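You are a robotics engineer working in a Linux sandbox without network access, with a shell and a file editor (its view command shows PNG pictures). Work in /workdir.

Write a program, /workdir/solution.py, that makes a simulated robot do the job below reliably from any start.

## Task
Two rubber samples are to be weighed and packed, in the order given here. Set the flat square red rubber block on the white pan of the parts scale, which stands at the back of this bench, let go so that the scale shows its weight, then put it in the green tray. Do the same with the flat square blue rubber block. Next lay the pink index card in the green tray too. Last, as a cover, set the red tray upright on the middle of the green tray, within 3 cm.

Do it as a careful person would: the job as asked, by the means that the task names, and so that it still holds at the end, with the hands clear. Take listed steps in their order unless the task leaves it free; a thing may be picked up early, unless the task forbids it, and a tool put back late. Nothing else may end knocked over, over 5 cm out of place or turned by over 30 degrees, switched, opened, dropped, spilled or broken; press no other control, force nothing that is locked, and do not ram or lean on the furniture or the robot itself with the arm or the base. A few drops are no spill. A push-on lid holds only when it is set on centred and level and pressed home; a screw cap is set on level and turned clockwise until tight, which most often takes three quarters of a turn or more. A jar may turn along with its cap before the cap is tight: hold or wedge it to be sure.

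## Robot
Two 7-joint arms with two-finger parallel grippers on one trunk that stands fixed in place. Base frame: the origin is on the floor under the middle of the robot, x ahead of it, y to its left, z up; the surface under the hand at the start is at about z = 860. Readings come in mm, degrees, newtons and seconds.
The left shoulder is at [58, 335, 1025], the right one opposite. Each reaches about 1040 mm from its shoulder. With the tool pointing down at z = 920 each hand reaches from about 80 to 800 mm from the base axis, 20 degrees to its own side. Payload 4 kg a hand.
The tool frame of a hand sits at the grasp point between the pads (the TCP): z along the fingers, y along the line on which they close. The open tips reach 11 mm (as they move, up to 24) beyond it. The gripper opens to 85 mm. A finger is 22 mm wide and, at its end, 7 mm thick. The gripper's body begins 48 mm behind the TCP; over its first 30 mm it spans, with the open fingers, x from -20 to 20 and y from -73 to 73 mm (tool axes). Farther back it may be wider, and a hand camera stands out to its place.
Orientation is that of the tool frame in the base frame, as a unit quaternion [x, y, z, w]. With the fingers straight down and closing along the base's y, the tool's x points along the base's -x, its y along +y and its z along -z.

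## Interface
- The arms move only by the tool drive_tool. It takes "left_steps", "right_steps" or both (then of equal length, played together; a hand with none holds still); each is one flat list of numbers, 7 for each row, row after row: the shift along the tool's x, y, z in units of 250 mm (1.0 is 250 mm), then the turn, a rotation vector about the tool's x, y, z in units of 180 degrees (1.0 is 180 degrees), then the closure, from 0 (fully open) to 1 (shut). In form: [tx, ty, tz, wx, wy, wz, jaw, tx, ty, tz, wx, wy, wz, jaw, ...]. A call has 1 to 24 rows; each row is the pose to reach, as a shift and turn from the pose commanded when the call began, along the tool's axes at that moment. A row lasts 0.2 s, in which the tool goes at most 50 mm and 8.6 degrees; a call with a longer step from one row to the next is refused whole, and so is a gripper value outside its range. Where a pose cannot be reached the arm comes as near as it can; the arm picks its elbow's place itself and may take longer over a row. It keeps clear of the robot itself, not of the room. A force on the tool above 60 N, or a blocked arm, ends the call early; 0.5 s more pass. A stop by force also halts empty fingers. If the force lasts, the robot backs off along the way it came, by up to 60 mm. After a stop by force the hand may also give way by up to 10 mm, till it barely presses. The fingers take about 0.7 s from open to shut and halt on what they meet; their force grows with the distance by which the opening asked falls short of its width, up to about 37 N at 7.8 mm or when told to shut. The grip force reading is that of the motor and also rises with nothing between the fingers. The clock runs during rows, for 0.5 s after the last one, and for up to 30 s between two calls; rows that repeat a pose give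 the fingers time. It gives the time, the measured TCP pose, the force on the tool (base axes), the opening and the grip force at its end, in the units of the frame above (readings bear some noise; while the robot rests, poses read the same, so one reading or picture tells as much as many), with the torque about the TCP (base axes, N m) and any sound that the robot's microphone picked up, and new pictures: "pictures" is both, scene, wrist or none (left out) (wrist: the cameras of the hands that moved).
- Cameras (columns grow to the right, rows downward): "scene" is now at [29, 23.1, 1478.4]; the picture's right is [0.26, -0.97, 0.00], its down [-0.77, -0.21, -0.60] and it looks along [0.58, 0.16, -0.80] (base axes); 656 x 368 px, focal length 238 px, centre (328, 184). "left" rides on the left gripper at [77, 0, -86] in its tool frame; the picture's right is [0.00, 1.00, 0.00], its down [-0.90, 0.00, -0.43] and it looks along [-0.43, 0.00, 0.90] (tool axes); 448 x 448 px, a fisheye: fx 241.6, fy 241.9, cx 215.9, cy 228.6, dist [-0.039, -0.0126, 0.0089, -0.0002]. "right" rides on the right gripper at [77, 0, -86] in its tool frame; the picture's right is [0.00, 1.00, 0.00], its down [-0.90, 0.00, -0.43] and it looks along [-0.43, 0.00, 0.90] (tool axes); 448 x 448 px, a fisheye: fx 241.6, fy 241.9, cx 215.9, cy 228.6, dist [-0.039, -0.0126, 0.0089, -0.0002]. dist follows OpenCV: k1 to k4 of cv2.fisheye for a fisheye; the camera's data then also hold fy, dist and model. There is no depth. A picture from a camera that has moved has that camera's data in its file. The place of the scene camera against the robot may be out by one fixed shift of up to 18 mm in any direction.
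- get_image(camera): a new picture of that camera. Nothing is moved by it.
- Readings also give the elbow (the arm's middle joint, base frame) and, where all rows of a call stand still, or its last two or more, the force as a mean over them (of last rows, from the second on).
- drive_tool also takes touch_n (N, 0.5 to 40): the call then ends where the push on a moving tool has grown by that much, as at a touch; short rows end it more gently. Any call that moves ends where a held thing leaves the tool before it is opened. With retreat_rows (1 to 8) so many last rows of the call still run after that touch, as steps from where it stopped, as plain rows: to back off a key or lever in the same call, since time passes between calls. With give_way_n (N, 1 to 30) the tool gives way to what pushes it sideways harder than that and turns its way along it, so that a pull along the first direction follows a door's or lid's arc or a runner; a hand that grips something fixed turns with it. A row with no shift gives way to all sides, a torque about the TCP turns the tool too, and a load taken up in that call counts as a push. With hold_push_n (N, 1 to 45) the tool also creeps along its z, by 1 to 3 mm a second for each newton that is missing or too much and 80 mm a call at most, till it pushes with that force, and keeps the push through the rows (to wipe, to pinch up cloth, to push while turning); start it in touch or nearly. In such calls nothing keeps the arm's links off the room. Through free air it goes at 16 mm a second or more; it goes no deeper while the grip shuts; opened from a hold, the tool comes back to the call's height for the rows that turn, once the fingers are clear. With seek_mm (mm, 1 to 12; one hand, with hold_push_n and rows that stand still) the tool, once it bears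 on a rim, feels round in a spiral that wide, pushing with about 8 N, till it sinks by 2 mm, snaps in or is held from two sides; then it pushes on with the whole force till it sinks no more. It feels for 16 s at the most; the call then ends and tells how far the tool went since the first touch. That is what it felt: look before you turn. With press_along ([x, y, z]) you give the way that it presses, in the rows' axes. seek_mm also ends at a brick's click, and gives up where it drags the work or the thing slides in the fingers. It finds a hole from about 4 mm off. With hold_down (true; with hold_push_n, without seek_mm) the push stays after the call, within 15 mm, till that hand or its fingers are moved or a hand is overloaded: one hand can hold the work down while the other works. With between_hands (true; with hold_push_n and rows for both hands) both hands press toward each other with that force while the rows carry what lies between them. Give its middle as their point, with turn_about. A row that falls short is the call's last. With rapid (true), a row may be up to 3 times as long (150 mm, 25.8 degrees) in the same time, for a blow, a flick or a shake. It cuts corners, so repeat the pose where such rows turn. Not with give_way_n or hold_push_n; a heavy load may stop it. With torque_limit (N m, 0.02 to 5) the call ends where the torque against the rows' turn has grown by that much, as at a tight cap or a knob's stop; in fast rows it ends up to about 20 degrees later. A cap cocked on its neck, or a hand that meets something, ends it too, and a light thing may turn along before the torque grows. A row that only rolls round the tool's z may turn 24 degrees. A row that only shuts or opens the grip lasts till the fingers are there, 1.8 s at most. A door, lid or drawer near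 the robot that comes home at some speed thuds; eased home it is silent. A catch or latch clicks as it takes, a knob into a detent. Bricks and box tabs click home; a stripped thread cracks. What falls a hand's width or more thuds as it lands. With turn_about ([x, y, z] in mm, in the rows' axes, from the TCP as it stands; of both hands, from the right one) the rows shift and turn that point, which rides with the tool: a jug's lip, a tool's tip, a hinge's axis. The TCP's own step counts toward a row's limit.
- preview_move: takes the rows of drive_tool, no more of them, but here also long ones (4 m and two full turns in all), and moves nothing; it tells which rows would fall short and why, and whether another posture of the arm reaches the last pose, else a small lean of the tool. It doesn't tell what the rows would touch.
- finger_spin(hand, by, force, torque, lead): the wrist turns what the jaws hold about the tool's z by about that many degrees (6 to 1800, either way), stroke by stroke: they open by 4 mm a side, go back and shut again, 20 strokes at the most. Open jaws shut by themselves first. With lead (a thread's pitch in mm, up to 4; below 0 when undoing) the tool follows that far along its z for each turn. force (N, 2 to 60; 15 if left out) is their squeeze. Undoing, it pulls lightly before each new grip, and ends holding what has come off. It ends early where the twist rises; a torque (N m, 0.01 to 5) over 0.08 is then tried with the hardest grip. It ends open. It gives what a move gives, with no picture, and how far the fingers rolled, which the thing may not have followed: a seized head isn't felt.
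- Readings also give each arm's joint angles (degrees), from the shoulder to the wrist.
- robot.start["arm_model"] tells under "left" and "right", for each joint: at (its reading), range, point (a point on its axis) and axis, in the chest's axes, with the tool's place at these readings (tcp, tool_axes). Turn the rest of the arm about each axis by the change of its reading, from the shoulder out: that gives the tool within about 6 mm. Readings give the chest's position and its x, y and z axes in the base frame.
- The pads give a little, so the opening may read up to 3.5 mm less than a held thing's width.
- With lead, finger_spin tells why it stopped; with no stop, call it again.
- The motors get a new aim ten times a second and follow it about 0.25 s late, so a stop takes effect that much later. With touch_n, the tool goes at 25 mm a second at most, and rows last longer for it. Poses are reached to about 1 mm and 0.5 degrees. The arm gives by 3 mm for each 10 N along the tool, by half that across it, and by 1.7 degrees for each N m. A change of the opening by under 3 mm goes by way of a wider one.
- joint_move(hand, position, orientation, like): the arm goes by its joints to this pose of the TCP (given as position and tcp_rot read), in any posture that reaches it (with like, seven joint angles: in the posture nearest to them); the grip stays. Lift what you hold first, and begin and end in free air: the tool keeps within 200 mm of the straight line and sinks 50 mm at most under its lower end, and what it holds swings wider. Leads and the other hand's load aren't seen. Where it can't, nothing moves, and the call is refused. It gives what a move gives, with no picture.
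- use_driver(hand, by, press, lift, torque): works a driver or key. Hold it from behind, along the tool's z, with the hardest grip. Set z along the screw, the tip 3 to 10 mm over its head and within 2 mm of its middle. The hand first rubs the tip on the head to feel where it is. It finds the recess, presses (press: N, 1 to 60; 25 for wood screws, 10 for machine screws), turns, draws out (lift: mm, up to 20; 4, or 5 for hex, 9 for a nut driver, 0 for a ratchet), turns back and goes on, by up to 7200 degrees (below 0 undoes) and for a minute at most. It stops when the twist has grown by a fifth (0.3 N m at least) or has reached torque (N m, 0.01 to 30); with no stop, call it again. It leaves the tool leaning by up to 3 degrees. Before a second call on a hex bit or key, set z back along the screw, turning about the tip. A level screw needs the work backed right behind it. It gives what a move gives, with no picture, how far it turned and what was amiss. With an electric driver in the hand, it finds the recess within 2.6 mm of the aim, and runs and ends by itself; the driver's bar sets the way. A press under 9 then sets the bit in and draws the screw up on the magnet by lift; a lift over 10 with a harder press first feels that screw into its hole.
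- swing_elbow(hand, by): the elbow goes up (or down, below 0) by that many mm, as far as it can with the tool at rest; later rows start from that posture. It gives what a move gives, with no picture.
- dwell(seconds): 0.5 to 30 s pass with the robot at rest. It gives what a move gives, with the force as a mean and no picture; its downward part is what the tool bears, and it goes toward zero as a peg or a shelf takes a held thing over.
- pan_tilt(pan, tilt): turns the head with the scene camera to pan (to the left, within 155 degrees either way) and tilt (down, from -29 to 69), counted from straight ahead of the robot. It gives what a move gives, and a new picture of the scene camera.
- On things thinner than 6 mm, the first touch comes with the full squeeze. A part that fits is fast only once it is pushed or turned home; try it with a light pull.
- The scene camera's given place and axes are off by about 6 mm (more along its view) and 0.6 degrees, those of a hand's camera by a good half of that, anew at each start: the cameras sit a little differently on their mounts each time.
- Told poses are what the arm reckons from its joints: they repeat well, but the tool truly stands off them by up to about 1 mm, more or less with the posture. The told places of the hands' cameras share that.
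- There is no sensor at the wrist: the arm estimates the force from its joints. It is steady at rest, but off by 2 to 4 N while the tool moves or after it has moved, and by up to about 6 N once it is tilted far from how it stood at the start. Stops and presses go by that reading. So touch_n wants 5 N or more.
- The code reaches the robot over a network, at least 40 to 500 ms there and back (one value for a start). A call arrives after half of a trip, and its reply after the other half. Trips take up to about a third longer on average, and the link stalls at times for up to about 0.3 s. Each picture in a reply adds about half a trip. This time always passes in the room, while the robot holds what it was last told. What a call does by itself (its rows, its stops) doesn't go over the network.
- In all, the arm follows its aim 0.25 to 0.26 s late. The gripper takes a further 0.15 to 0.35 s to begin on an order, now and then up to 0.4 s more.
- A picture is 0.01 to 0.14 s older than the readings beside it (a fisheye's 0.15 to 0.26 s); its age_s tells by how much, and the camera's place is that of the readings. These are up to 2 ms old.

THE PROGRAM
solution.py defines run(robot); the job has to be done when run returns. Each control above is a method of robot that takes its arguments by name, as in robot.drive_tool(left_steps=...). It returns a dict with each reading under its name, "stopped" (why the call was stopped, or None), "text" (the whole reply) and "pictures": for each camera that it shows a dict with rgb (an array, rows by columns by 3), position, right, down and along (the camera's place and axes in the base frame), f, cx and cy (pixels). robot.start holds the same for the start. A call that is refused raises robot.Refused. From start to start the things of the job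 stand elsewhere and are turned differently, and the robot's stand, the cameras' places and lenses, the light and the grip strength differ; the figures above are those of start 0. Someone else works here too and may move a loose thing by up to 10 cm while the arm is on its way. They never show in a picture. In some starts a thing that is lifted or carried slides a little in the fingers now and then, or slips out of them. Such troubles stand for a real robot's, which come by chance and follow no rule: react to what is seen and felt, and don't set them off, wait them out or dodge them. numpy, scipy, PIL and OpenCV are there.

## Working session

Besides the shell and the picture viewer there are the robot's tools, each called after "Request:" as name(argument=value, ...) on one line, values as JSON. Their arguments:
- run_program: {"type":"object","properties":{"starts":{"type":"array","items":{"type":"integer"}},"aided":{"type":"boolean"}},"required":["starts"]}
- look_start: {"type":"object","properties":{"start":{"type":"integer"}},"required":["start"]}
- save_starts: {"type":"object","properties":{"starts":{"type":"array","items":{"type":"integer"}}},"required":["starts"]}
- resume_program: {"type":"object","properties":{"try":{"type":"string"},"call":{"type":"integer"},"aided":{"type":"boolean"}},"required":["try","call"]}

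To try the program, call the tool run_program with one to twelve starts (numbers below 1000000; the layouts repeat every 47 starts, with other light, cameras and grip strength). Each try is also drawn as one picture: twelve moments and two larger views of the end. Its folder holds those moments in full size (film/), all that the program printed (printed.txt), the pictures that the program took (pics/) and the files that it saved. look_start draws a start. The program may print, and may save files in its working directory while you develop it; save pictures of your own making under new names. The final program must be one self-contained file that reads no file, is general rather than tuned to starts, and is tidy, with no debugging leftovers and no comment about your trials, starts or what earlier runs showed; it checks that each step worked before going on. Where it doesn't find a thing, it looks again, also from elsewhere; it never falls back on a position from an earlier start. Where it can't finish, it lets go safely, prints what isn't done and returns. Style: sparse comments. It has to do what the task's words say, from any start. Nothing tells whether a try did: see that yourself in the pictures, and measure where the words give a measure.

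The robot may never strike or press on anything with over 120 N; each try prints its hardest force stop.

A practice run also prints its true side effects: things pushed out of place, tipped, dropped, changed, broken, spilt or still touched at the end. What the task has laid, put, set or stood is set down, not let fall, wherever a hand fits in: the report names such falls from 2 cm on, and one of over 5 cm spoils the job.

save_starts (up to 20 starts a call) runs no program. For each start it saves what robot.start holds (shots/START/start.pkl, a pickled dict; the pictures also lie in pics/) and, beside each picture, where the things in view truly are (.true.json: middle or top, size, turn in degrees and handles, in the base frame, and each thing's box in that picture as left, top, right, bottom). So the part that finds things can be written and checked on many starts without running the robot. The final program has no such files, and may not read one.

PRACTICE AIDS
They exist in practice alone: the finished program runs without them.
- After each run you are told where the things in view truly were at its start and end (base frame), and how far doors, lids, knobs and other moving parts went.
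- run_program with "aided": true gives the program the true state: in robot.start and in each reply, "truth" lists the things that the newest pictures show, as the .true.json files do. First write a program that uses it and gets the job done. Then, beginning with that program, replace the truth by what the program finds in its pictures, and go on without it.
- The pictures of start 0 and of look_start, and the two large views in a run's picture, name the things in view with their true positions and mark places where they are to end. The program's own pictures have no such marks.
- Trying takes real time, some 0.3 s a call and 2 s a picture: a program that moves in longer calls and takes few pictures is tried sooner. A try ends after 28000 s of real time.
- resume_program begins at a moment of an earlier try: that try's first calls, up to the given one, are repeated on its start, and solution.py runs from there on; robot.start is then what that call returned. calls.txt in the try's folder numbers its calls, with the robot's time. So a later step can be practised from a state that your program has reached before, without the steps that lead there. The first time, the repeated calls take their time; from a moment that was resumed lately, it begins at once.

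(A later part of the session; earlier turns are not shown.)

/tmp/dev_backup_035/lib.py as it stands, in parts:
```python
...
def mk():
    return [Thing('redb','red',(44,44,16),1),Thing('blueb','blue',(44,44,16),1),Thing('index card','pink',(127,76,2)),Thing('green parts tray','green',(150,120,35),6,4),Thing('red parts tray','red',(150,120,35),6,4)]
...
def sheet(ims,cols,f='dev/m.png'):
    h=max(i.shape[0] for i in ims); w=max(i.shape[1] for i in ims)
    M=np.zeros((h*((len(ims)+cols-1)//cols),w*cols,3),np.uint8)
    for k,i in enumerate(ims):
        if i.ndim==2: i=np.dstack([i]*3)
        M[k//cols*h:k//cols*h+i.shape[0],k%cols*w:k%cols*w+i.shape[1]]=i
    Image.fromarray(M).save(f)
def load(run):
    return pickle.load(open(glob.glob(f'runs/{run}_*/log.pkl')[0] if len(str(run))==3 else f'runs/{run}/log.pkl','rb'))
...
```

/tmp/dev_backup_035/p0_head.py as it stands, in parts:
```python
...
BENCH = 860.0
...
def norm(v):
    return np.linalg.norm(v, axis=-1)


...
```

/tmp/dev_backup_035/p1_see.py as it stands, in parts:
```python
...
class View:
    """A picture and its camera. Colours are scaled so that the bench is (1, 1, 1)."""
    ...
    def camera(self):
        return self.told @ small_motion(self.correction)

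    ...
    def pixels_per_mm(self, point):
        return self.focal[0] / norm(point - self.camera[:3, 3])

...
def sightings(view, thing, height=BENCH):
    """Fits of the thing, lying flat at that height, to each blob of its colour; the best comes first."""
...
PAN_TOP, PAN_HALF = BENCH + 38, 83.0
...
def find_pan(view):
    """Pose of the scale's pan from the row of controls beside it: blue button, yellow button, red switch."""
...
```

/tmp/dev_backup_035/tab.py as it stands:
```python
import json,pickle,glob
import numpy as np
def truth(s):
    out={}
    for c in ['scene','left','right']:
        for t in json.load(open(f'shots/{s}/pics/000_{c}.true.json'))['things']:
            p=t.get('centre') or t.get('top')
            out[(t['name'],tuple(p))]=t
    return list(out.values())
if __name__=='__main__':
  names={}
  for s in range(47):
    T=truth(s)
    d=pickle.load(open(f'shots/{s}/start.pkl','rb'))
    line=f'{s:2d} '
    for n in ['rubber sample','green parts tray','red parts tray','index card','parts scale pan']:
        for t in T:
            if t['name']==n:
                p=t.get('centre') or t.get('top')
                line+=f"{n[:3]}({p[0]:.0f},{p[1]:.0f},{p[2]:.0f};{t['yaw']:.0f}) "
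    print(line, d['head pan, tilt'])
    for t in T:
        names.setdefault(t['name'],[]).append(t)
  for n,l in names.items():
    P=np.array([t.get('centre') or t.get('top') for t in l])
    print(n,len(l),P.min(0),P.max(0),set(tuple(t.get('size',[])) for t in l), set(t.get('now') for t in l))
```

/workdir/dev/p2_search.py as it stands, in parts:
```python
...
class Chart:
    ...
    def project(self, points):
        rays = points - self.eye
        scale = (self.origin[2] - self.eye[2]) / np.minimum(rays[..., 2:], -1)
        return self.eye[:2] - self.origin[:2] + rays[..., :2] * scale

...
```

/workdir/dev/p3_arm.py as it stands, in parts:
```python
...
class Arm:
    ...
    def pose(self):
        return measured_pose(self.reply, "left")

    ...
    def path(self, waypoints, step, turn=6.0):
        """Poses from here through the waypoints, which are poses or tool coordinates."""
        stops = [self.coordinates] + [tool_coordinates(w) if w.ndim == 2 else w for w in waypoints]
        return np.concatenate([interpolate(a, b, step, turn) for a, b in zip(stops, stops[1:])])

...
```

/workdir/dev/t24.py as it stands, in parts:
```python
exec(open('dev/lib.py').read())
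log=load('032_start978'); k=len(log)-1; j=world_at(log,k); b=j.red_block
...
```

Request:
run_program(starts=[2001,2002,2003,2004,2005,2006,2007,2008,2009,2010,2011,2012])

```text
start 2001: the program ran to its end; ended at 365 s after 191 calls; force stops 0; side effects: none; picture: runs/037_start2001/film.png
truly, at the start (base frame, mm): rubber sample middle [845.0, 275.0, 868.0], turned 167.0 degrees; parts scale pan top [485.0, -255.0, 898.0], turned 180.0 degrees; green parts tray middle [574.0, 66.0, 877.0], turned 66.0 degrees; rubber sample middle [330.0, 172.0, 868.0], turned -51.0 degrees; index card middle [469.0, 264.0, 861.0], turned -13.0 degrees; red parts tray middle [383.0, -10.0, 877.0], turned -89.0 degrees; parts scale power switch middle [358.0, -188.0, 927.0], turned to 44.0 degrees (shut 0.0, open 44.0); parts scale tare button middle [305.0, -189.0, 917.0], slid to -0.0 (shut 0.0, open 3.0); parts scale hold button middle [252.0, -189.0, 917.0], slid to -0.0 (shut 0.0, open 3.0); nose cone middle [267.0, -40.0, 897.0], turned 177.0 degrees; rubber stamp middle [240.0, 100.0, 899.0], turned 180.0 degrees; parts scale load cell middle [485.0, -255.0, 895.0], slid to 0.0 (shut -1.0, open 4.0); servo tester pulse dial middle [693.0, -186.0, 921.0], turned to 0.0 degrees (shut 0.0, open 100.0); parts scale cord middle [295.0, -414.0, 874.0]; parts scale plug middle [285.0, -496.0, 960.0], turned 180.0 degrees
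truly, at the end (base frame, mm): parts scale pan top [485.0, -255.0, 898.0], turned 180.0 degrees; green parts tray middle [575.0, 66.0, 877.0], turned 66.0 degrees; red parts tray middle [576.0, 65.0, 912.0], turned -115.0 degrees; parts scale plug middle [285.0, -496.0, 960.0], turned 180.0 degrees; servo middle [787.0, -50.0, 878.0], turned 175.0 degrees; servo tester pulse dial middle [693.0, -186.0, 921.0], turned to 0.0 degrees (shut 0.0, open 100.0); servo tester power switch middle [773.0, -180.0, 920.0], turned to -0.0 degrees (shut 0.0, open 44.0); servo middle [867.0, -50.0, 878.0], turned -173.0 degrees; servo tester middle [770.0, -230.0, 920.0], turned 180.0 degrees; parts scale cord middle [295.0, -414.0, 874.0]; parts scale load cell middle [485.0, -255.0, 895.0], slid to -0.0 (shut -1.0, open 4.0); parts scale power switch middle [358.0, -188.0, 927.0], turned to 44.0 degrees (shut 0.0, open 44.0); servo middle [947.0, -50.0, 878.0], turned -178.0 degrees; nose cone middle [267.0, -40.0, 897.0], turned 177.0 degrees; parts scale tare button middle [305.0, -189.0, 917.0], slid to -0.0 (shut 0.0, open 3.0); rubber stamp middle [240.0, 100.0, 899.0], turned 180.0 degrees
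truly, parts that move: parts scale power switch turns from 0 (shut) to 44 (open) degrees: 44 at the start, 44 to 44 on the way, 44 at the end; parts scale tare button slides from 0 (shut) to 3 (open) mm: -0 at the start, -0 to -0 on the way, -0 at the end; parts scale hold button slides from 0 (shut) to 3 (open) mm: -0 at the start, -0 to -0 on the way, -0 at the end; parts scale load cell slides from -1 (shut) to 4 (open) mm: 0 at the start, 0 to 0.2 on the way, -0 at the end; servo tester pulse dial turns from 0 (shut) to 100 (open) degrees: 0 at the start, 0 to 0 on the way, 0 at the end; servo tester power switch turns from 0 (shut) to 44 (open) degrees: -0 at the start, -0 to -0 on the way, -0 at the end; hardness tester zero button slides from 0 (shut) to 3 (open) mm: -0 at the start, -0 to -0 on the way, -0 at the end; hardness tester ram slides from 0 (shut) to 46 (open) mm: 0 at the start, 0 to 0 on the way, 0 at the end
Done.

start 2002: the program ran to its end; ended at 508 s after 309 calls; force stops 0; side effects: none; picture: runs/037_start2002/film.png
truly, at the start (base frame, mm): rubber sample middle [840.0, 185.0, 868.0], turned -97.0 degrees; parts scale pan top [485.0, -255.0, 898.0], turned 180.0 degrees; green parts tray middle [573.0, 92.0, 877.0], turned -37.0 degrees; rubber sample middle [394.0, 110.0, 868.0], turned 141.0 degrees; index card middle [415.0, 277.0, 861.0], turned -173.0 degrees; red parts tray middle [363.0, -74.0, 877.0], turned -10.0 degrees; parts scale power switch middle [358.0, -188.0, 927.0], turned to 44.0 degrees (shut 0.0, open 44.0); parts scale tare button middle [305.0, -189.0, 917.0], slid to -0.0 (shut 0.0, open 3.0); parts scale load cell middle [485.0, -255.0, 895.0], slid to 0.0 (shut -1.0, open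 4.0); parts scale hold button middle [252.0, -189.0, 917.0], slid to -0.0 (shut 0.0, open 3.0); rubber stamp middle [240.0, 100.0, 899.0], turned 180.0 degrees; servo tester pulse dial middle [693.0, -186.0, 921.0], turned to 0.0 degrees (shut 0.0, open 100.0); nose cone middle [195.0, -40.0, 897.0], turned 177.0 degrees; servo middle [715.0, -50.0, 878.0], turned 175.0 degrees; parts scale cord middle [295.0, -414.0, 874.0]; servo tester power switch middle [773.0, -180.0, 920.0], turned to -0.0 degrees (shut 0.0, open 44.0)
truly, at the end (base frame, mm): parts scale pan top [485.0, -255.0, 898.0], turned 180.0 degrees; green parts tray middle [573.0, 92.0, 877.0], turned -37.0 degrees; red parts tray middle [574.0, 92.0, 912.0], turned -37.0 degrees; parts scale plug middle [285.0, -496.0, 960.0], turned 180.0 degrees; servo middle [715.0, -50.0, 878.0], turned 175.0 degrees; servo middle [795.0, -50.0, 878.0], turned -173.0 degrees; parts scale cord middle [295.0, -414.0, 874.0]; servo tester pulse dial middle [693.0, -186.0, 921.0], turned to 0.0 degrees (shut 0.0, open 100.0); servo middle [875.0, -50.0, 878.0], turned -178.0 degrees; rubber stamp middle [240.0, 100.0, 899.0], turned 180.0 degrees; parts scale power switch middle [358.0, -188.0, 927.0], turned to 44.0 degrees (shut 0.0, open 44.0); servo tester middle [770.0, -230.0, 920.0], turned 180.0 degrees
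truly, parts that move: parts scale power switch turns from 0 (shut) to 44 (open) degrees: 44 at the start, 44 to 44 on the way, 44 at the end; parts scale tare button slides from 0 (shut) to 3 (open) mm: -0 at the start, -0 to -0 on the way, -0 at the end; parts scale load cell slides from -1 (shut) to 4 (open) mm: 0 at the start, 0 to 0.3 on the way, -0 at the end; parts scale hold button slides from 0 (shut) to 3 (open) mm: -0 at the start, -0 to -0 on the way, -0 at the end; servo tester pulse dial turns from 0 (shut) to 100 (open) degrees: 0 at the start, 0 to 0 on the way, 0 at the end; servo tester power switch turns from 0 (shut) to 44 (open) degrees: -0 at the start, -0 to -0 on the way, -0 at the end; hardness tester zero button slides from 0 (shut) to 3 (open) mm: -0 at the start, -0 to -0 on the way, -0 at the end; hardness tester ram slides from 0 (shut) to 46 (open) mm: 0 at the start, 0 to 0 on the way, 0 at the end
Setback: the fingers did not get hold of the index card.
Setback: the fingers did not get hold of the index card.
Done.

start 2003: the program ran to its end; ended at 373 s after 182 calls; force stops 0; side effects: none; picture: runs/037_start2003/film.png
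truly, at the start (base frame, mm): rubber sample middle [870.0, 168.0, 868.0], turned -47.0 degrees; parts scale pan top [485.0, -255.0, 898.0], turned 180.0 degrees; green parts tray middle [565.0, 191.0, 877.0], turned -2.0 degrees; rubber sample middle [332.0, 242.0, 868.0], turned -166.0 degrees; index card middle [450.0, 293.0, 861.0], turned 180.0 degrees; red parts tray middle [462.0, -72.0, 877.0], turned -101.0 degrees; parts scale power switch middle [358.0, -188.0, 927.0], turned to 44.0 degrees (shut 0.0, open 44.0); parts scale tare button middle [305.0, -189.0, 917.0], slid to -0.0 (shut 0.0, open 3.0); parts scale load cell middle [485.0, -255.0, 895.0], slid to 0.0 (shut -1.0, open 4.0); parts scale hold button middle [252.0, -189.0, 917.0], slid to -0.0 (shut 0.0, open 3.0); rubber stamp middle [240.0, 100.0, 899.0], turned 180.0 degrees; servo tester pulse dial middle [693.0, -186.0, 921.0], turned to 0.0 degrees (shut 0.0, open 100.0); nose cone middle [240.0, 33.0, 897.0], turned 177.0 degrees; servo tester power switch middle [773.0, -180.0, 920.0], turned to -0.0 degrees (shut 0.0, open 44.0); servo tester middle [770.0, -230.0, 920.0], turned 180.0 degrees; parts scale cord middle [295.0, -414.0, 874.0]
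truly, at the end (base frame, mm): parts scale pan top [485.0, -255.0, 898.0], turned 180.0 degrees; green parts tray middle [565.0, 190.0, 877.0], turned -2.0 degrees; red parts tray middle [565.0, 190.0, 912.0], turned -2.0 degrees; parts scale plug middle [285.0, -496.0, 960.0], turned 180.0 degrees; servo middle [760.0, 23.0, 878.0], turned 175.0 degrees; servo middle [840.0, 23.0, 878.0], turned -173.0 degrees; parts scale cord middle [295.0, -414.0, 874.0]; rubber stamp middle [240.0, 100.0, 899.0], turned 180.0 degrees; servo tester pulse dial middle [693.0, -186.0, 921.0], turned to 0.0 degrees (shut 0.0, open 100.0); nose cone middle [240.0, 33.0, 897.0], turned 177.0 degrees; parts scale power switch middle [358.0, -188.0, 927.0], turned to 44.0 degrees (shut 0.0, open 44.0); servo middle [920.0, 23.0, 878.0], turned -178.0 degrees; parts scale load cell middle [485.0, -255.0, 895.0], slid to -0.0 (shut -1.0, open 4.0); parts scale tare button middle [305.0, -189.0, 917.0], slid to -0.0 (shut 0.0, open 3.0)
truly, parts that move: parts scale power switch turns from 0 (shut) to 44 (open) degrees: 44 at the start, 44 to 44 on the way, 44 at the end; parts scale tare button slides from 0 (shut) to 3 (open) mm: -0 at the start, -0 to -0 on the way, -0 at the end; parts scale load cell slides from -1 (shut) to 4 (open) mm: 0 at the start, 0 to 0.3 on the way, -0 at the end; parts scale hold button slides from 0 (shut) to 3 (open) mm: -0 at the start, -0 to -0 on the way, -0 at the end; servo tester pulse dial turns from 0 (shut) to 100 (open) degrees: 0 at the start, 0 to 0 on the way, 0 at the end; servo tester power switch turns from 0 (shut) to 44 (open) degrees: -0 at the start, -0 to -0 on the way, -0 at the end; hardness tester zero button slides from 0 (shut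) to 3 (open) mm: -0 at the start, -0 to -0 on the way, -0 at the end; hardness tester ram slides from 0 (shut) to 46 (open) mm: 0 at the start, 0 to 0 on the way, 0 at the end
Done.

start 2004: the program ran to its end; ended at 320 s after 180 calls; force stops 0; side effects: none; picture: runs/037_start2004/film.png
truly, at the start (base frame, mm): rubber sample middle [722.0, 108.0, 868.0], turned -103.0 degrees; parts scale pan top [485.0, -255.0, 898.0], turned 180.0 degrees; green parts tray middle [600.0, 115.0, 877.0], turned 180.0 degrees; rubber sample middle [301.0, 179.0, 868.0], turned -166.0 degrees; index card middle [414.0, 227.0, 861.0], turned 30.0 degrees; red parts tray middle [395.0, 58.0, 877.0], turned 14.0 degrees; parts scale power switch middle [358.0, -188.0, 927.0], turned to 44.0 degrees (shut 0.0, open 44.0); parts scale tare button middle [305.0, -189.0, 917.0], slid to -0.0 (shut 0.0, open 3.0); parts scale load cell middle [485.0, -255.0, 895.0], slid to 0.0 (shut -1.0, open 4.0); parts scale hold button middle [252.0, -189.0, 917.0], slid to -0.0 (shut 0.0, open 3.0); servo tester pulse dial middle [693.0, -186.0, 921.0], turned to 0.0 degrees (shut 0.0, open 100.0); nose cone middle [240.0, -5.0, 897.0], turned 177.0 degrees; rubber stamp middle [240.0, 100.0, 899.0], turned 180.0 degrees; parts scale cord middle [295.0, -414.0, 874.0]; servo tester middle [770.0, -230.0, 920.0], turned 180.0 degrees; servo tester power switch middle [773.0, -180.0, 920.0], turned to -0.0 degrees (shut 0.0, open 44.0)
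truly, at the end (base frame, mm): parts scale pan top [485.0, -255.0, 898.0], turned 180.0 degrees; green parts tray middle [600.0, 114.0, 877.0], turned 180.0 degrees; red parts tray middle [600.0, 114.0, 912.0], turned 0.0 degrees; parts scale plug middle [285.0, -496.0, 960.0], turned 180.0 degrees; servo middle [760.0, -15.0, 878.0], turned 175.0 degrees; servo middle [840.0, -15.0, 878.0], turned -173.0 degrees; parts scale cord middle [295.0, -414.0, 874.0]; servo tester pulse dial middle [693.0, -186.0, 921.0], turned to 0.0 degrees (shut 0.0, open 100.0); rubber stamp middle [240.0, 100.0, 899.0], turned 180.0 degrees; servo middle [920.0, -15.0, 878.0], turned -178.0 degrees; nose cone middle [240.0, -5.0, 897.0], turned 177.0 degrees
truly, parts that move: parts scale power switch turns from 0 (shut) to 44 (open) degrees: 44 at the start, 44 to 44 on the way, 44 at the end; parts scale tare button slides from 0 (shut) to 3 (open) mm: -0 at the start, -0 to -0 on the way, -0 at the end; parts scale load cell slides from -1 (shut) to 4 (open) mm: 0 at the start, 0 to 0.2 on the way, -0 at the end; parts scale hold button slides from 0 (shut) to 3 (open) mm: -0 at the start, -0 to -0 on the way, -0 at the end; servo tester pulse dial turns from 0 (shut) to 100 (open) degrees: 0 at the start, 0 to 0 on the way, 0 at the end; servo tester power switch turns from 0 (shut) to 44 (open) degrees: -0 at the start, -0 to -0 on the way, -0 at the end; hardness tester zero button slides from 0 (shut) to 3 (open) mm: -0 at the start, -0 to -0 on the way, -0 at the end; hardness tester ram slides from 0 (shut) to 46 (open) mm: 0 at the start, 0 to 0 on the way, 0 at the end
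Done.

start 2005: the program ran to its end; ended at 339 s after 184 calls; force stops 0; side effects: none; picture: runs/037_start2005/film.png
truly, at the start (base frame, mm): rubber sample middle [774.0, 67.0, 868.0], turned -3.0 degrees; parts scale pan top [485.0, -255.0, 898.0], turned 180.0 degrees; green parts tray middle [611.0, 253.0, 877.0], turned 57.0 degrees; rubber sample middle [196.0, 289.0, 868.0], turned 164.0 degrees; index card middle [350.0, 176.0, 861.0], turned -102.0 degrees; red parts tray middle [398.0, 16.0, 877.0], turned -74.0 degrees; parts scale power switch middle [358.0, -188.0, 927.0], turned to 44.0 degrees (shut 0.0, open 44.0); parts scale tare button middle [305.0, -189.0, 917.0], slid to -0.0 (shut 0.0, open 3.0); parts scale load cell middle [485.0, -255.0, 895.0], slid to 0.0 (shut -1.0, open 4.0); parts scale hold button middle [252.0, -189.0, 917.0], slid to -0.0 (shut 0.0, open 3.0); servo tester pulse dial middle [693.0, -186.0, 921.0], turned to 0.0 degrees (shut 0.0, open 100.0); nose cone middle [206.0, -40.0, 897.0], turned 177.0 degrees; rubber stamp middle [240.0, 100.0, 899.0], turned 180.0 degrees; servo middle [726.0, -50.0, 878.0], turned 175.0 degrees; servo tester power switch middle [773.0, -180.0, 920.0], turned to -0.0 degrees (shut 0.0, open 44.0); servo tester middle [770.0, -230.0, 920.0], turned 180.0 degrees
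truly, at the end (base frame, mm): parts scale pan top [485.0, -255.0, 898.0], turned 180.0 degrees; green parts tray middle [611.0, 253.0, 877.0], turned 57.0 degrees; red parts tray middle [612.0, 253.0, 912.0], turned -123.0 degrees; parts scale plug middle [285.0, -496.0, 960.0], turned 180.0 degrees; parts scale cord middle [295.0, -414.0, 874.0]; servo middle [726.0, -50.0, 878.0], turned 175.0 degrees; servo middle [806.0, -50.0, 878.0], turned -173.0 degrees
truly, parts that move: parts scale power switch turns from 0 (shut) to 44 (open) degrees: 44 at the start, 44 to 44 on the way, 44 at the end; parts scale tare button slides from 0 (shut) to 3 (open) mm: -0 at the start, -0 to -0 on the way, -0 at the end; parts scale load cell slides from -1 (shut) to 4 (open) mm: 0 at the start, 0 to 0.3 on the way, -0 at the end; parts scale hold button slides from 0 (shut) to 3 (open) mm: -0 at the start, -0 to -0 on the way, -0 at the end; servo tester pulse dial turns from 0 (shut) to 100 (open) degrees: 0 at the start, 0 to 0 on the way, 0 at the end; servo tester power switch turns from 0 (shut) to 44 (open) degrees: -0 at the start, -0 to -0 on the way, -0 at the end; hardness tester zero button slides from 0 (shut) to 3 (open) mm: -0 at the start, -0 to -0 on the way, -0 at the end; hardness tester ram slides from 0 (shut) to 46 (open) mm: 0 at the start, 0 to 0 on the way, 0 at the end
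Done.

start 2006: the program ran to its end; ended at 399 s after 221 calls; force stops 0; side effects: none; picture: runs/037_start2006/film.png
truly, at the start (base frame, mm): rubber sample middle [735.0, 129.0, 868.0], turned 121.0 degrees; parts scale pan top [485.0, -255.0, 898.0], turned 180.0 degrees; green parts tray middle [588.0, 179.0, 877.0], turned 108.0 degrees; rubber sample middle [321.0, 250.0, 868.0], turned -92.0 degrees; index card middle [420.0, 264.0, 861.0], turned 32.0 degrees; red parts tray middle [389.0, 99.0, 877.0], turned 56.0 degrees; parts scale power switch middle [358.0, -188.0, 927.0], turned to 44.0 degrees (shut 0.0, open 44.0); parts scale tare button middle [305.0, -189.0, 917.0], slid to -0.0 (shut 0.0, open 3.0); parts scale load cell middle [485.0, -255.0, 895.0], slid to 0.0 (shut -1.0, open 4.0); parts scale hold button middle [252.0, -189.0, 917.0], slid to -0.0 (shut 0.0, open 3.0); servo tester pulse dial middle [693.0, -186.0, 921.0], turned to 0.0 degrees (shut 0.0, open 100.0); nose cone middle [240.0, 17.0, 897.0], turned 177.0 degrees; rubber stamp middle [240.0, 100.0, 899.0], turned 180.0 degrees; servo tester power switch middle [773.0, -180.0, 920.0], turned to -0.0 degrees (shut 0.0, open 44.0); servo tester middle [770.0, -230.0, 920.0], turned 180.0 degrees; servo middle [760.0, 7.0, 878.0], turned 175.0 degrees
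truly, at the end (base frame, mm): parts scale pan top [485.0, -255.0, 898.0], turned 180.0 degrees; green parts tray middle [588.0, 179.0, 877.0], turned 108.0 degrees; red parts tray middle [593.0, 180.0, 912.0], turned 107.0 degrees; parts scale plug middle [285.0, -496.0, 960.0], turned 180.0 degrees; parts scale cord middle [295.0, -414.0, 874.0]; servo middle [760.0, 7.0, 878.0], turned 175.0 degrees; rubber stamp middle [240.0, 100.0, 899.0], turned 180.0 degrees; servo middle [840.0, 7.0, 878.0], turned -173.0 degrees; nose cone middle [240.0, 17.0, 897.0], turned 177.0 degrees
truly, parts that move: parts scale power switch turns from 0 (shut) to 44 (open) degrees: 44 at the start, 44 to 44 on the way, 44 at the end; parts scale tare button slides from 0 (shut) to 3 (open) mm: -0 at the start, -0 to -0 on the way, -0 at the end; parts scale load cell slides from -1 (shut) to 4 (open) mm: 0 at the start, 0 to 0.2 on the way, -0 at the end; parts scale hold button slides from 0 (shut) to 3 (open) mm: -0 at the start, -0 to -0 on the way, -0 at the end; servo tester pulse dial turns from 0 (shut) to 100 (open) degrees: 0 at the start, 0 to 0 on the way, 0 at the end; servo tester power switch turns from 0 (shut) to 44 (open) degrees: -0 at the start, -0 to -0 on the way, -0 at the end; preparation bench spare motor drawer slides from 0 (shut) to 328 (open) mm: 0 at the start, 0 to 0 on the way, 0 at the end; hardness tester zero button slides from 0 (shut) to 3 (open) mm: -0 at the start, -0 to -0 on the way, -0 at the end
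Setback: the blue block slipped out of the fingers.
Setback: the index card slipped out of the fingers.
Done.

start 2007: the program ran to its end; ended at 430 s after 259 calls; force stops 0; side effects: none; picture: runs/037_start2007/film.png
truly, at the start (base frame, mm): rubber sample middle [807.0, 64.0, 868.0], turned -34.0 degrees; parts scale pan top [485.0, -255.0, 898.0], turned 180.0 degrees; green parts tray middle [629.0, 163.0, 877.0], turned -174.0 degrees; rubber sample middle [218.0, 177.0, 868.0], turned 37.0 degrees; index card middle [403.0, 134.0, 861.0], turned -44.0 degrees; red parts tray middle [366.0, -62.0, 877.0], turned 175.0 degrees; parts scale power switch middle [358.0, -188.0, 927.0], turned to 44.0 degrees (shut 0.0, open 44.0); parts scale tare button middle [305.0, -189.0, 917.0], slid to -0.0 (shut 0.0, open 3.0); parts scale load cell middle [485.0, -255.0, 895.0], slid to 0.0 (shut -1.0, open 4.0); parts scale hold button middle [252.0, -189.0, 917.0], slid to -0.0 (shut 0.0, open 3.0); nose cone middle [240.0, -83.0, 897.0], turned 177.0 degrees; servo tester pulse dial middle [693.0, -186.0, 921.0], turned to 0.0 degrees (shut 0.0, open 100.0); rubber stamp middle [240.0, 100.0, 899.0], turned 180.0 degrees; parts scale cord middle [295.0, -414.0, 874.0]; parts scale plug middle [285.0, -496.0, 960.0], turned 180.0 degrees; servo tester middle [770.0, -230.0, 920.0], turned 180.0 degrees
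truly, at the end (base frame, mm): parts scale pan top [485.0, -255.0, 898.0], turned 180.0 degrees; green parts tray middle [629.0, 163.0, 877.0], turned -174.0 degrees; red parts tray middle [629.0, 163.0, 912.0], turned -174.0 degrees; parts scale plug middle [285.0, -496.0, 960.0], turned 180.0 degrees; parts scale cord middle [295.0, -414.0, 874.0]; servo middle [760.0, -93.0, 878.0], turned 175.0 degrees; servo middle [840.0, -93.0, 878.0], turned -173.0 degrees; servo tester pulse dial middle [693.0, -186.0, 921.0], turned to 0.0 degrees (shut 0.0, open 100.0); rubber stamp middle [240.0, 100.0, 899.0], turned 180.0 degrees
truly, parts that move: parts scale power switch turns from 0 (shut) to 44 (open) degrees: 44 at the start, 44 to 44 on the way, 44 at the end; parts scale tare button slides from 0 (shut) to 3 (open) mm: -0 at the start, -0 to -0 on the way, -0 at the end; parts scale load cell slides from -1 (shut) to 4 (open) mm: 0 at the start, 0 to 0.3 on the way, -0 at the end; parts scale hold button slides from 0 (shut) to 3 (open) mm: -0 at the start, -0 to -0 on the way, -0 at the end; servo tester pulse dial turns from 0 (shut) to 100 (open) degrees: 0 at the start, 0 to 0 on the way, 0 at the end; servo tester power switch turns from 0 (shut) to 44 (open) degrees: -0 at the start, -0 to -0 on the way, -0 at the end; hardness tester zero button slides from 0 (shut) to 3 (open) mm: -0 at the start, -0 to -0 on the way, -0 at the end; hardness tester ram slides from 0 (shut) to 46 (open) mm: 0 at the start, 0 to 0 on the way, 0 at the end
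Setback: the blue block slipped out of the fingers.
Setback: the index card slipped out of the fingers.
Setback: the fingers did not get hold of the index card.
Setback: the index card slipped out of the fingers.
Done.

start 2008: the program ran to its end; ended at 398 s after 212 calls; force stops 0; side effects: none; picture: runs/037_start2008/film.png
truly, at the start (base frame, mm): rubber sample middle [894.0, 101.0, 868.0], turned 124.0 degrees; parts scale pan top [485.0, -255.0, 898.0], turned 180.0 degrees; green parts tray middle [587.0, 95.0, 877.0], turned 37.0 degrees; rubber sample middle [245.0, 297.0, 868.0], turned -71.0 degrees; index card middle [372.0, 205.0, 861.0], turned -115.0 degrees; red parts tray middle [378.0, -33.0, 877.0], turned 179.0 degrees; parts scale power switch middle [358.0, -188.0, 927.0], turned to 44.0 degrees (shut 0.0, open 44.0); parts scale tare button middle [305.0, -189.0, 917.0], slid to -0.0 (shut 0.0, open 3.0); parts scale hold button middle [252.0, -189.0, 917.0], slid to -0.0 (shut 0.0, open 3.0); rubber stamp middle [240.0, 100.0, 899.0], turned 180.0 degrees; parts scale load cell middle [485.0, -255.0, 895.0], slid to 0.0 (shut -1.0, open 4.0); nose cone middle [240.0, 10.0, 897.0], turned 177.0 degrees; parts scale cord middle [295.0, -414.0, 874.0]; parts scale plug middle [285.0, -496.0, 960.0], turned 180.0 degrees; servo tester pulse dial middle [693.0, -186.0, 921.0], turned to 0.0 degrees (shut 0.0, open 100.0)
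truly, at the end (base frame, mm): parts scale pan top [485.0, -255.0, 898.0], turned 180.0 degrees; green parts tray middle [587.0, 95.0, 877.0], turned 37.0 degrees; red parts tray middle [588.0, 95.0, 912.0], turned -143.0 degrees; parts scale plug middle [285.0, -496.0, 960.0], turned 180.0 degrees; servo middle [760.0, 0.0, 878.0], turned 175.0 degrees; parts scale cord middle [295.0, -414.0, 874.0]; rubber stamp middle [240.0, 100.0, 899.0], turned 180.0 degrees; servo middle [840.0, 0.0, 878.0], turned -173.0 degrees; nose cone middle [240.0, 10.0, 897.0], turned 177.0 degrees; servo tester pulse dial middle [693.0, -186.0, 921.0], turned to 0.0 degrees (shut 0.0, open 100.0); servo tester power switch middle [773.0, -180.0, 920.0], turned to -0.0 degrees (shut 0.0, open 44.0); parts scale load cell middle [485.0, -255.0, 895.0], slid to -0.0 (shut -1.0, open 4.0); parts scale tare button middle [305.0, -189.0, 917.0], slid to -0.0 (shut 0.0, open 3.0); servo middle [920.0, 0.0, 878.0], turned -178.0 degrees
truly, parts that move: parts scale power switch turns from 0 (shut) to 44 (open) degrees: 44 at the start, 44 to 44 on the way, 44 at the end; parts scale tare button slides from 0 (shut) to 3 (open) mm: -0 at the start, -0 to -0 on the way, -0 at the end; parts scale hold button slides from 0 (shut) to 3 (open) mm: -0 at the start, -0 to -0 on the way, -0 at the end; parts scale load cell slides from -1 (shut) to 4 (open) mm: 0 at the start, 0 to 0.2 on the way, -0 at the end; servo tester pulse dial turns from 0 (shut) to 100 (open) degrees: 0 at the start, 0 to 0 on the way, 0 at the end; servo tester power switch turns from 0 (shut) to 44 (open) degrees: -0 at the start, -0 to -0 on the way, -0 at the end; hardness tester zero button slides from 0 (shut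) to 3 (open) mm: -0 at the start, -0 to -0 on the way, -0 at the end; hardness tester ram slides from 0 (shut) to 46 (open) mm: 0 at the start, 0 to 0 on the way, 0 at the end
Done.

start 2009: the program ran to its end; ended at 383 s after 182 calls; force stops 0; side effects: none; picture: runs/037_start2009/film.png
truly, at the start (base frame, mm): rubber sample middle [921.0, 99.0, 868.0], turned -60.0 degrees; parts scale pan top [485.0, -255.0, 898.0], turned 180.0 degrees; green parts tray middle [657.0, 181.0, 877.0], turned -34.0 degrees; rubber sample middle [292.0, 192.0, 868.0], turned 127.0 degrees; index card middle [432.0, 132.0, 861.0], turned -169.0 degrees; red parts tray middle [430.0, -67.0, 877.0], turned 9.0 degrees; parts scale power switch middle [358.0, -188.0, 927.0], turned to 44.0 degrees (shut 0.0, open 44.0); parts scale tare button middle [305.0, -189.0, 917.0], slid to -0.0 (shut 0.0, open 3.0); parts scale load cell middle [485.0, -255.0, 895.0], slid to 0.0 (shut -1.0, open 4.0); nose cone middle [284.0, -40.0, 897.0], turned 177.0 degrees; parts scale hold button middle [252.0, -189.0, 917.0], slid to -0.0 (shut 0.0, open 3.0); servo tester pulse dial middle [693.0, -186.0, 921.0], turned to 0.0 degrees (shut 0.0, open 100.0); rubber stamp middle [240.0, 100.0, 899.0], turned 180.0 degrees; servo tester power switch middle [773.0, -180.0, 920.0], turned to -0.0 degrees (shut 0.0, open 44.0); servo tester middle [770.0, -230.0, 920.0], turned 180.0 degrees; parts scale cord middle [295.0, -414.0, 874.0]
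truly, at the end (base frame, mm): parts scale pan top [485.0, -255.0, 898.0], turned 180.0 degrees; green parts tray middle [657.0, 181.0, 877.0], turned -34.0 degrees; red parts tray middle [658.0, 181.0, 912.0], turned -34.0 degrees; parts scale plug middle [285.0, -496.0, 960.0], turned 180.0 degrees; servo middle [804.0, -50.0, 878.0], turned 175.0 degrees; parts scale cord middle [295.0, -414.0, 874.0]; servo middle [884.0, -50.0, 878.0], turned -173.0 degrees; servo middle [964.0, -50.0, 878.0], turned -178.0 degrees; servo tester pulse dial middle [693.0, -186.0, 921.0], turned to 0.0 degrees (shut 0.0, open 100.0)
truly, parts that move: parts scale power switch turns from 0 (shut) to 44 (open) degrees: 44 at the start, 44 to 44 on the way, 44 at the end; parts scale tare button slides from 0 (shut) to 3 (open) mm: -0 at the start, -0 to -0 on the way, -0 at the end; parts scale load cell slides from -1 (shut) to 4 (open) mm: 0 at the start, 0 to 0.2 on the way, -0 at the end; parts scale hold button slides from 0 (shut) to 3 (open) mm: -0 at the start, -0 to -0 on the way, -0 at the end; servo tester pulse dial turns from 0 (shut) to 100 (open) degrees: 0 at the start, 0 to 0 on the way, 0 at the end; servo tester power switch turns from 0 (shut) to 44 (open) degrees: -0 at the start, -0 to -0 on the way, -0 at the end; hardness tester zero button slides from 0 (shut) to 3 (open) mm: -0 at the start, -0 to -0 on the way, -0 at the end; hardness tester ram slides from 0 (shut) to 46 (open) mm: 0 at the start, 0 to 0 on the way, 0 at the end
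Done.

start 2010: the program ran to its end; ended at 333 s after 181 calls; force stops 0; side effects: none; picture: runs/037_start2010/film.png
truly, at the start (base frame, mm): rubber sample middle [967.0, 144.0, 868.0], turned -135.0 degrees; parts scale pan top [485.0, -255.0, 898.0], turned 180.0 degrees; green parts tray middle [620.0, 164.0, 877.0], turned 15.0 degrees; rubber sample middle [437.0, 166.0, 868.0], turned -156.0 degrees; index card middle [257.0, 260.0, 861.0], turned -143.0 degrees; red parts tray middle [541.0, -85.0, 877.0], turned -177.0 degrees; parts scale power switch middle [358.0, -188.0, 927.0], turned to 44.0 degrees (shut 0.0, open 44.0); parts scale tare button middle [305.0, -189.0, 917.0], slid to -0.0 (shut 0.0, open 3.0); parts scale hold button middle [252.0, -189.0, 917.0], slid to -0.0 (shut 0.0, open 3.0); rubber stamp middle [240.0, 100.0, 899.0], turned 180.0 degrees; parts scale load cell middle [485.0, -255.0, 895.0], slid to 0.0 (shut -1.0, open 4.0); nose cone middle [240.0, 26.0, 897.0], turned 177.0 degrees; parts scale cord middle [295.0, -414.0, 874.0]; parts scale plug middle [285.0, -496.0, 960.0], turned 180.0 degrees; servo tester pulse dial middle [693.0, -186.0, 921.0], turned to 0.0 degrees (shut 0.0, open 100.0)
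truly, at the end (base frame, mm): parts scale pan top [485.0, -255.0, 898.0], turned 180.0 degrees; green parts tray middle [620.0, 164.0, 877.0], turned 15.0 degrees; red parts tray middle [621.0, 163.0, 912.0], turned -165.0 degrees; parts scale plug middle [285.0, -496.0, 960.0], turned 180.0 degrees; servo middle [760.0, 16.0, 878.0], turned 175.0 degrees; parts scale cord middle [295.0, -414.0, 874.0]; servo middle [840.0, 16.0, 878.0], turned -173.0 degrees; servo middle [920.0, 16.0, 878.0], turned -178.0 degrees; rubber stamp middle [240.0, 100.0, 899.0], turned 180.0 degrees; servo tester pulse dial middle [693.0, -186.0, 921.0], turned to 0.0 degrees (shut 0.0, open 100.0)
truly, parts that move: parts scale power switch turns from 0 (shut) to 44 (open) degrees: 44 at the start, 44 to 44 on the way, 44 at the end; parts scale tare button slides from 0 (shut) to 3 (open) mm: -0 at the start, -0 to -0 on the way, -0 at the end; parts scale hold button slides from 0 (shut) to 3 (open) mm: -0 at the start, -0 to -0 on the way, -0 at the end; parts scale load cell slides from -1 (shut) to 4 (open) mm: 0 at the start, 0 to 0.3 on the way, -0 at the end; servo tester pulse dial turns from 0 (shut) to 100 (open) degrees: 0 at the start, 0 to 0 on the way, 0 at the end; servo tester power switch turns from 0 (shut) to 44 (open) degrees: -0 at the start, -0 to -0 on the way, -0 at the end; hardness tester zero button slides from 0 (shut) to 3 (open) mm: -0 at the start, -0 to -0 on the way, -0 at the end; hardness tester ram slides from 0 (shut) to 46 (open) mm: 0 at the start, 0 to 0 on the way, 0 at the end
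Done.

start 2011: the program ran to its end; ended at 391 s after 222 calls; force stops 0; side effects: none; picture: runs/037_start2011/film.png
truly, at the start (base frame, mm): rubber sample middle [900.0, 37.0, 868.0], turned -117.0 degrees; parts scale pan top [535.0, -305.0, 898.0], turned 180.0 degrees; green parts tray middle [685.0, 153.0, 877.0], turned -79.0 degrees; rubber sample middle [324.0, 231.0, 868.0], turned -84.0 degrees; index card middle [446.0, 168.0, 861.0], turned -171.0 degrees; red parts tray middle [431.0, 9.0, 877.0], turned -33.0 degrees; parts scale power switch middle [408.0, -238.0, 927.0], turned to 44.0 degrees (shut 0.0, open 44.0); parts scale tare button middle [355.0, -239.0, 917.0], slid to -0.0 (shut 0.0, open 3.0); parts scale hold button middle [302.0, -239.0, 917.0], slid to -0.0 (shut 0.0, open 3.0); parts scale load cell middle [535.0, -305.0, 895.0], slid to 0.0 (shut -1.0, open 4.0); nose cone middle [290.0, -53.0, 897.0], turned 177.0 degrees; rubber stamp middle [290.0, 50.0, 899.0], turned 180.0 degrees; servo tester pulse dial middle [743.0, -236.0, 921.0], turned to 0.0 degrees (shut 0.0, open 100.0); parts scale cord middle [345.0, -464.0, 874.0]; parts scale plug middle [335.0, -546.0, 960.0], turned 180.0 degrees; servo tester power switch middle [823.0, -230.0, 920.0], turned to -0.0 degrees (shut 0.0, open 44.0)
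truly, at the end (base frame, mm): parts scale pan top [535.0, -305.0, 898.0], turned 180.0 degrees; green parts tray middle [685.0, 153.0, 877.0], turned -79.0 degrees; red parts tray middle [686.0, 152.0, 912.0], turned -79.0 degrees; parts scale plug middle [335.0, -546.0, 960.0], turned 180.0 degrees; servo middle [810.0, -63.0, 878.0], turned 175.0 degrees; parts scale cord middle [345.0, -464.0, 874.0]; servo middle [890.0, -63.0, 878.0], turned -173.0 degrees; rubber stamp middle [290.0, 50.0, 899.0], turned 180.0 degrees; servo tester pulse dial middle [743.0, -236.0, 921.0], turned to 0.0 degrees (shut 0.0, open 100.0); nose cone middle [290.0, -53.0, 897.0], turned 177.0 degrees; parts scale hold button middle [302.0, -239.0, 917.0], slid to -0.0 (shut 0.0, open 3.0); parts scale tare button middle [355.0, -239.0, 917.0], slid to -0.0 (shut 0.0, open 3.0); servo middle [970.0, -63.0, 878.0], turned -178.0 degrees
truly, parts that move: parts scale power switch turns from 0 (shut) to 44 (open) degrees: 44 at the start, 44 to 44 on the way, 44 at the end; parts scale tare button slides from 0 (shut) to 3 (open) mm: -0 at the start, -0 to -0 on the way, -0 at the end; parts scale hold button slides from 0 (shut) to 3 (open) mm: -0 at the start, -0 to -0 on the way, -0 at the end; parts scale load cell slides from -1 (shut) to 4 (open) mm: 0 at the start, 0 to 0.2 on the way, -0 at the end; servo tester pulse dial turns from 0 (shut) to 100 (open) degrees: 0 at the start, 0 to 0 on the way, 0 at the end; servo tester power switch turns from 0 (shut) to 44 (open) degrees: -0 at the start, -0 to -0 on the way, -0 at the end; hardness tester zero button slides from 0 (shut) to 3 (open) mm: -0 at the start, -0 to -0 on the way, -0 at the end; hardness tester ram slides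 from 0 (shut) to 46 (open) mm: 0 at the start, 0 to 0 on the way, 0 at the end
Done.

start 2012: the program ran to its end; ended at 440 s after 208 calls; force stops 0; side effects: none; picture: runs/037_start2012/film.png
truly, at the start (base frame, mm): rubber sample middle [870.0, 82.0, 868.0], turned 80.0 degrees; parts scale pan top [535.0, -255.0, 898.0], turned 180.0 degrees; green parts tray middle [725.0, 164.0, 877.0], turned 113.0 degrees; rubber sample middle [241.0, 205.0, 868.0], turned 160.0 degrees; index card middle [430.0, 202.0, 861.0], turned 122.0 degrees; red parts tray middle [474.0, 10.0, 877.0], turned -64.0 degrees; parts scale power switch middle [408.0, -188.0, 927.0], turned to 44.0 degrees (shut 0.0, open 44.0); parts scale tare button middle [355.0, -189.0, 917.0], slid to -0.0 (shut 0.0, open 3.0); parts scale hold button middle [302.0, -189.0, 917.0], slid to -0.0 (shut 0.0, open 3.0); parts scale load cell middle [535.0, -255.0, 895.0], slid to 0.0 (shut -1.0, open 4.0); rubber stamp middle [290.0, 100.0, 899.0], turned 180.0 degrees; nose cone middle [290.0, 17.0, 897.0], turned 177.0 degrees; servo tester pulse dial middle [743.0, -186.0, 921.0], turned to 0.0 degrees (shut 0.0, open 100.0); parts scale cord middle [345.0, -414.0, 874.0]; servo tester power switch middle [823.0, -180.0, 920.0], turned to -0.0 degrees (shut 0.0, open 44.0); servo tester middle [820.0, -230.0, 920.0], turned 180.0 degrees
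truly, at the end (base frame, mm): parts scale pan top [535.0, -255.0, 898.0], turned 180.0 degrees; green parts tray middle [725.0, 164.0, 877.0], turned 113.0 degrees; red parts tray middle [725.0, 164.0, 912.0], turned -68.0 degrees; parts scale plug middle [335.0, -496.0, 960.0], turned 180.0 degrees; servo middle [810.0, 7.0, 878.0], turned 175.0 degrees; servo middle [890.0, 7.0, 878.0], turned -173.0 degrees; parts scale cord middle [345.0, -414.0, 874.0]; servo tester pulse dial middle [743.0, -186.0, 921.0], turned to 0.0 degrees (shut 0.0, open 100.0); servo middle [970.0, 7.0, 878.0], turned -178.0 degrees; rubber stamp middle [290.0, 100.0, 899.0], turned 180.0 degrees; servo tester middle [820.0, -230.0, 920.0], turned 180.0 degrees; nose cone middle [290.0, 17.0, 897.0], turned 177.0 degrees
truly, parts that move: parts scale power switch turns from 0 (shut) to 44 (open) degrees: 44 at the start, 44 to 44 on the way, 44 at the end; parts scale tare button slides from 0 (shut) to 3 (open) mm: -0 at the start, -0 to -0 on the way, -0 at the end; parts scale hold button slides from 0 (shut) to 3 (open) mm: -0 at the start, -0 to -0 on the way, -0 at the end; parts scale load cell slides from -1 (shut) to 4 (open) mm: 0 at the start, 0 to 0.2 on the way, 0 at the end; servo tester pulse dial turns from 0 (shut) to 100 (open) degrees: 0 at the start, 0 to 0 on the way, 0 at the end; servo tester power switch turns from 0 (shut) to 44 (open) degrees: -0 at the start, -0 to -0 on the way, -0 at the end; hardness tester zero button slides from 0 (shut) to 3 (open) mm: -0 at the start, -0 to -0 on the way, -0 at the end; servo tester pointer turns from -50 (shut) to 50 (open) degrees: 0 at the start, 0 to 0 on the way, 0 at the end
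Setback: the red tray slipped out of the fingers.
Done.
```

```bash
cd /workdir && ls runs/037_start2002/pics | head -50 | tr '\n' ' '; echo; sed -n '1,12p;36,48p' runs/037_start2002/calls.txt | cut -c1-200; cat runs/037_start2002/pics/$(ls runs/037_start2002/pics | grep json | sed -n 5p) | head -c 600
```

```text
000_left.json 000_left.png 000_right.json 000_right.png 000_scene.json 000_scene.png 004_scene.json 004_scene.png 009_left.json 009_left.png 010_scene.json 010_scene.png 012_left.json 012_left.png 014_left.json 014_left.png 015_left.json 015_left.png 018_left.json 018_left.png 019_left.json 019_left.png 020_left.json 020_left.png 021_left.json 021_left.png 022_left.json 022_left.png 025_left.json 025_left.png 028_left.json 028_left.png 029_left.json 029_left.png 030_left.json 030_left.png 031_left.json 031_left.png 032_left.json 032_left.png 034_scene.json 034_scene.png 039_left.json 039_left.png 041_left.json 041_left.png 042_left.json 042_left.png 043_left.json 043_left.png 
1 1.1 s drive_tool
2 5.1 s drive_tool
3 6.4 s pan_tilt
4 7.9 s drive_tool
5 12.3 s joint_move
6 13.6 s drive_tool
7 14.6 s drive_tool
8 15.1 s get_image
9 19.2 s drive_tool
10 20.2 s drive_tool
11 21.4 s drive_tool
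12 22.6 s drive_tool
36 62.7 s get_image
37 65.2 s drive_tool
38 66.2 s drive_tool
39 67.3 s drive_tool
40 68.5 s drive_tool
41 69.7 s drive_tool
42 70.9 s drive_tool
43 71.4 s get_image
44 73.7 s drive_tool
45 74.4 s preview_move
46 75.8 s drive_tool
47 78.0 s drive_tool
48 79.0 s drive_tool
{"position": [352.5, 98.5, 1176.3], "right": [-0.9397, 0.342, -0.005], "down": [0.3064, 0.8483, 0.4318], "along": [0.1519, 0.4041, -0.902], "f": 241.6, "cx": 215.9, "cy": 228.6, "fy": 241.9, "dist": [-0.039, -0.0126, 0.0089, -0.0002], "model": "fisheye", "age_s": 0.167}
```

```bash
cd /workdir && cat > dev/verify.py <<'E'
# contact sheet from a clean run's own pictures: red on pan, blue on pan, both in tray, card in tray, end
import sys,os,re
exec(open('dev/lib.py').read())
from multiprocessing import Pool
def frames(d):
    out=[]
    for f in sorted(glob.glob(d+'/pics/*_left.json')):
        p=json.load(open(f)); p['rgb']=np.array(Image.open(f[:-4]+'png').convert('RGB'))
        for k in ('position','right','down','along'): p[k]=np.array(p[k])
        out.append((int(os.path.basename(f)[:3]),p))
    return out
def crop(v,P,half=95):
    c=v.project(np.array(P,float)); r=int(half*v.pixels_per_mm(np.array(P,float)))
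    im=cv2.copyMakeBorder(v.raw.astype(np.uint8),300,300,300,300,cv2.BORDER_CONSTANT)
    x,y=(c+300).astype(int); return cv2.resize(im[y-r:y+r,x-r:x+r],(150,150),interpolation=cv2.INTER_AREA)
def one(d):
    red,blue,card,green,cover=mk(); fr=[(n,View(p,np.zeros(6))) for n,p in frames(d)[1:]]
    pan=next(T for n,v in fr for T in [find_pan(v)] if T is not None)[:3,3]
    top=max((s for n,v in fr[-4:] for s in sightings(v,cover,BENCH+35)),key=lambda s:s.score).pose[:3,3]
    def best(th,P,h,rad,lo,hi,sel=lambda v:True):
        c=[(s.score,n,v) for n,v in fr if lo<n<hi and 150<norm(v.camera[:3,3]-P)<330 and sel(v) for s in sightings(v,th,h) if norm(s.pose[:2,3]-P[:2])<rad]
        return max(c,key=lambda x:x[0]) if c else (0,-1,None)
    a=best(red,pan,PAN_TOP,45,0,999); b=best(blue,pan,PAN_TOP,45,0,999)
    c=best(blue,top,BENCH+4,60,b[1],999); e=best(card,top,BENCH+20,20,c[1],999)
    ims=[]
    for (s,n,v),P in zip((a,b,c,e,(1,*fr[-1])),(pan,pan,top-(0,0,20),top-(0,0,20),top)):
        im=crop(v,P) if v else np.zeros((150,150,3),np.uint8)
        cv2.putText(im,'%s #%d'%(d.split('start')[1],n),(2,12),0,0.4,(255,255,0),1); ims.append(im)
    return ims
if __name__=='__main__':
    with Pool(4) as p: r=p.map(one,sys.argv[1:])
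    sheet([i for x in r for i in x],10)
E
timeout 560 python3 dev/verify.py runs/037_* && echo ok
```

```text
ok
```

View /workdir/dev/m.png

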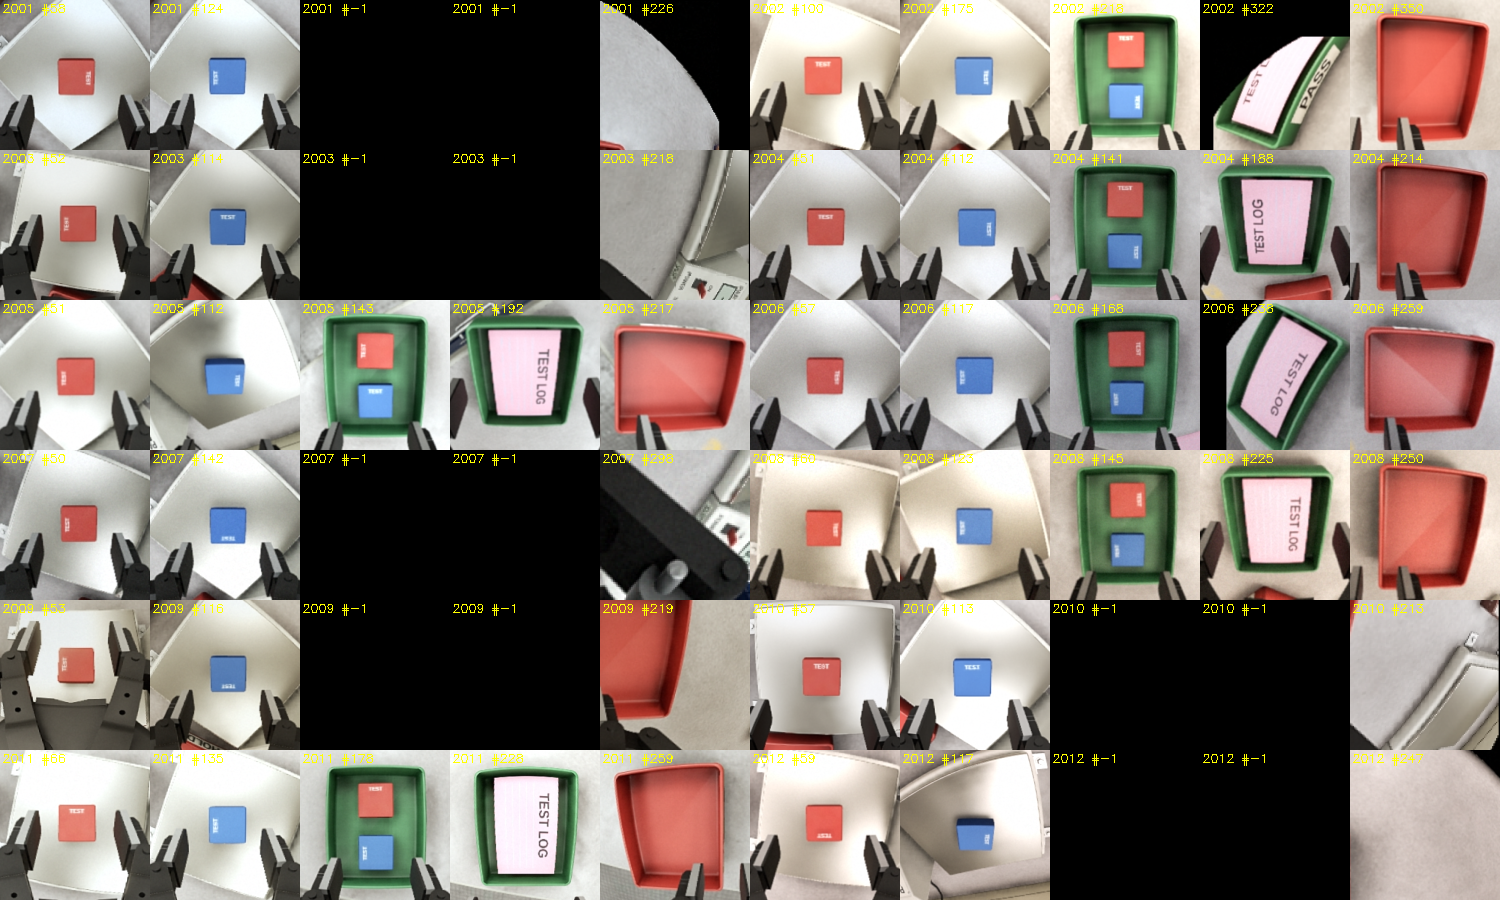

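```bash
cd /workdir && md5sum solution.py runs/037_start2001/solution.py
```

```text
bb6e6f8c817a8ba150a5a46f0caef008  solution.py
bb6e6f8c817a8ba150a5a46f0caef008  runs/037_start2001/solution.py
```

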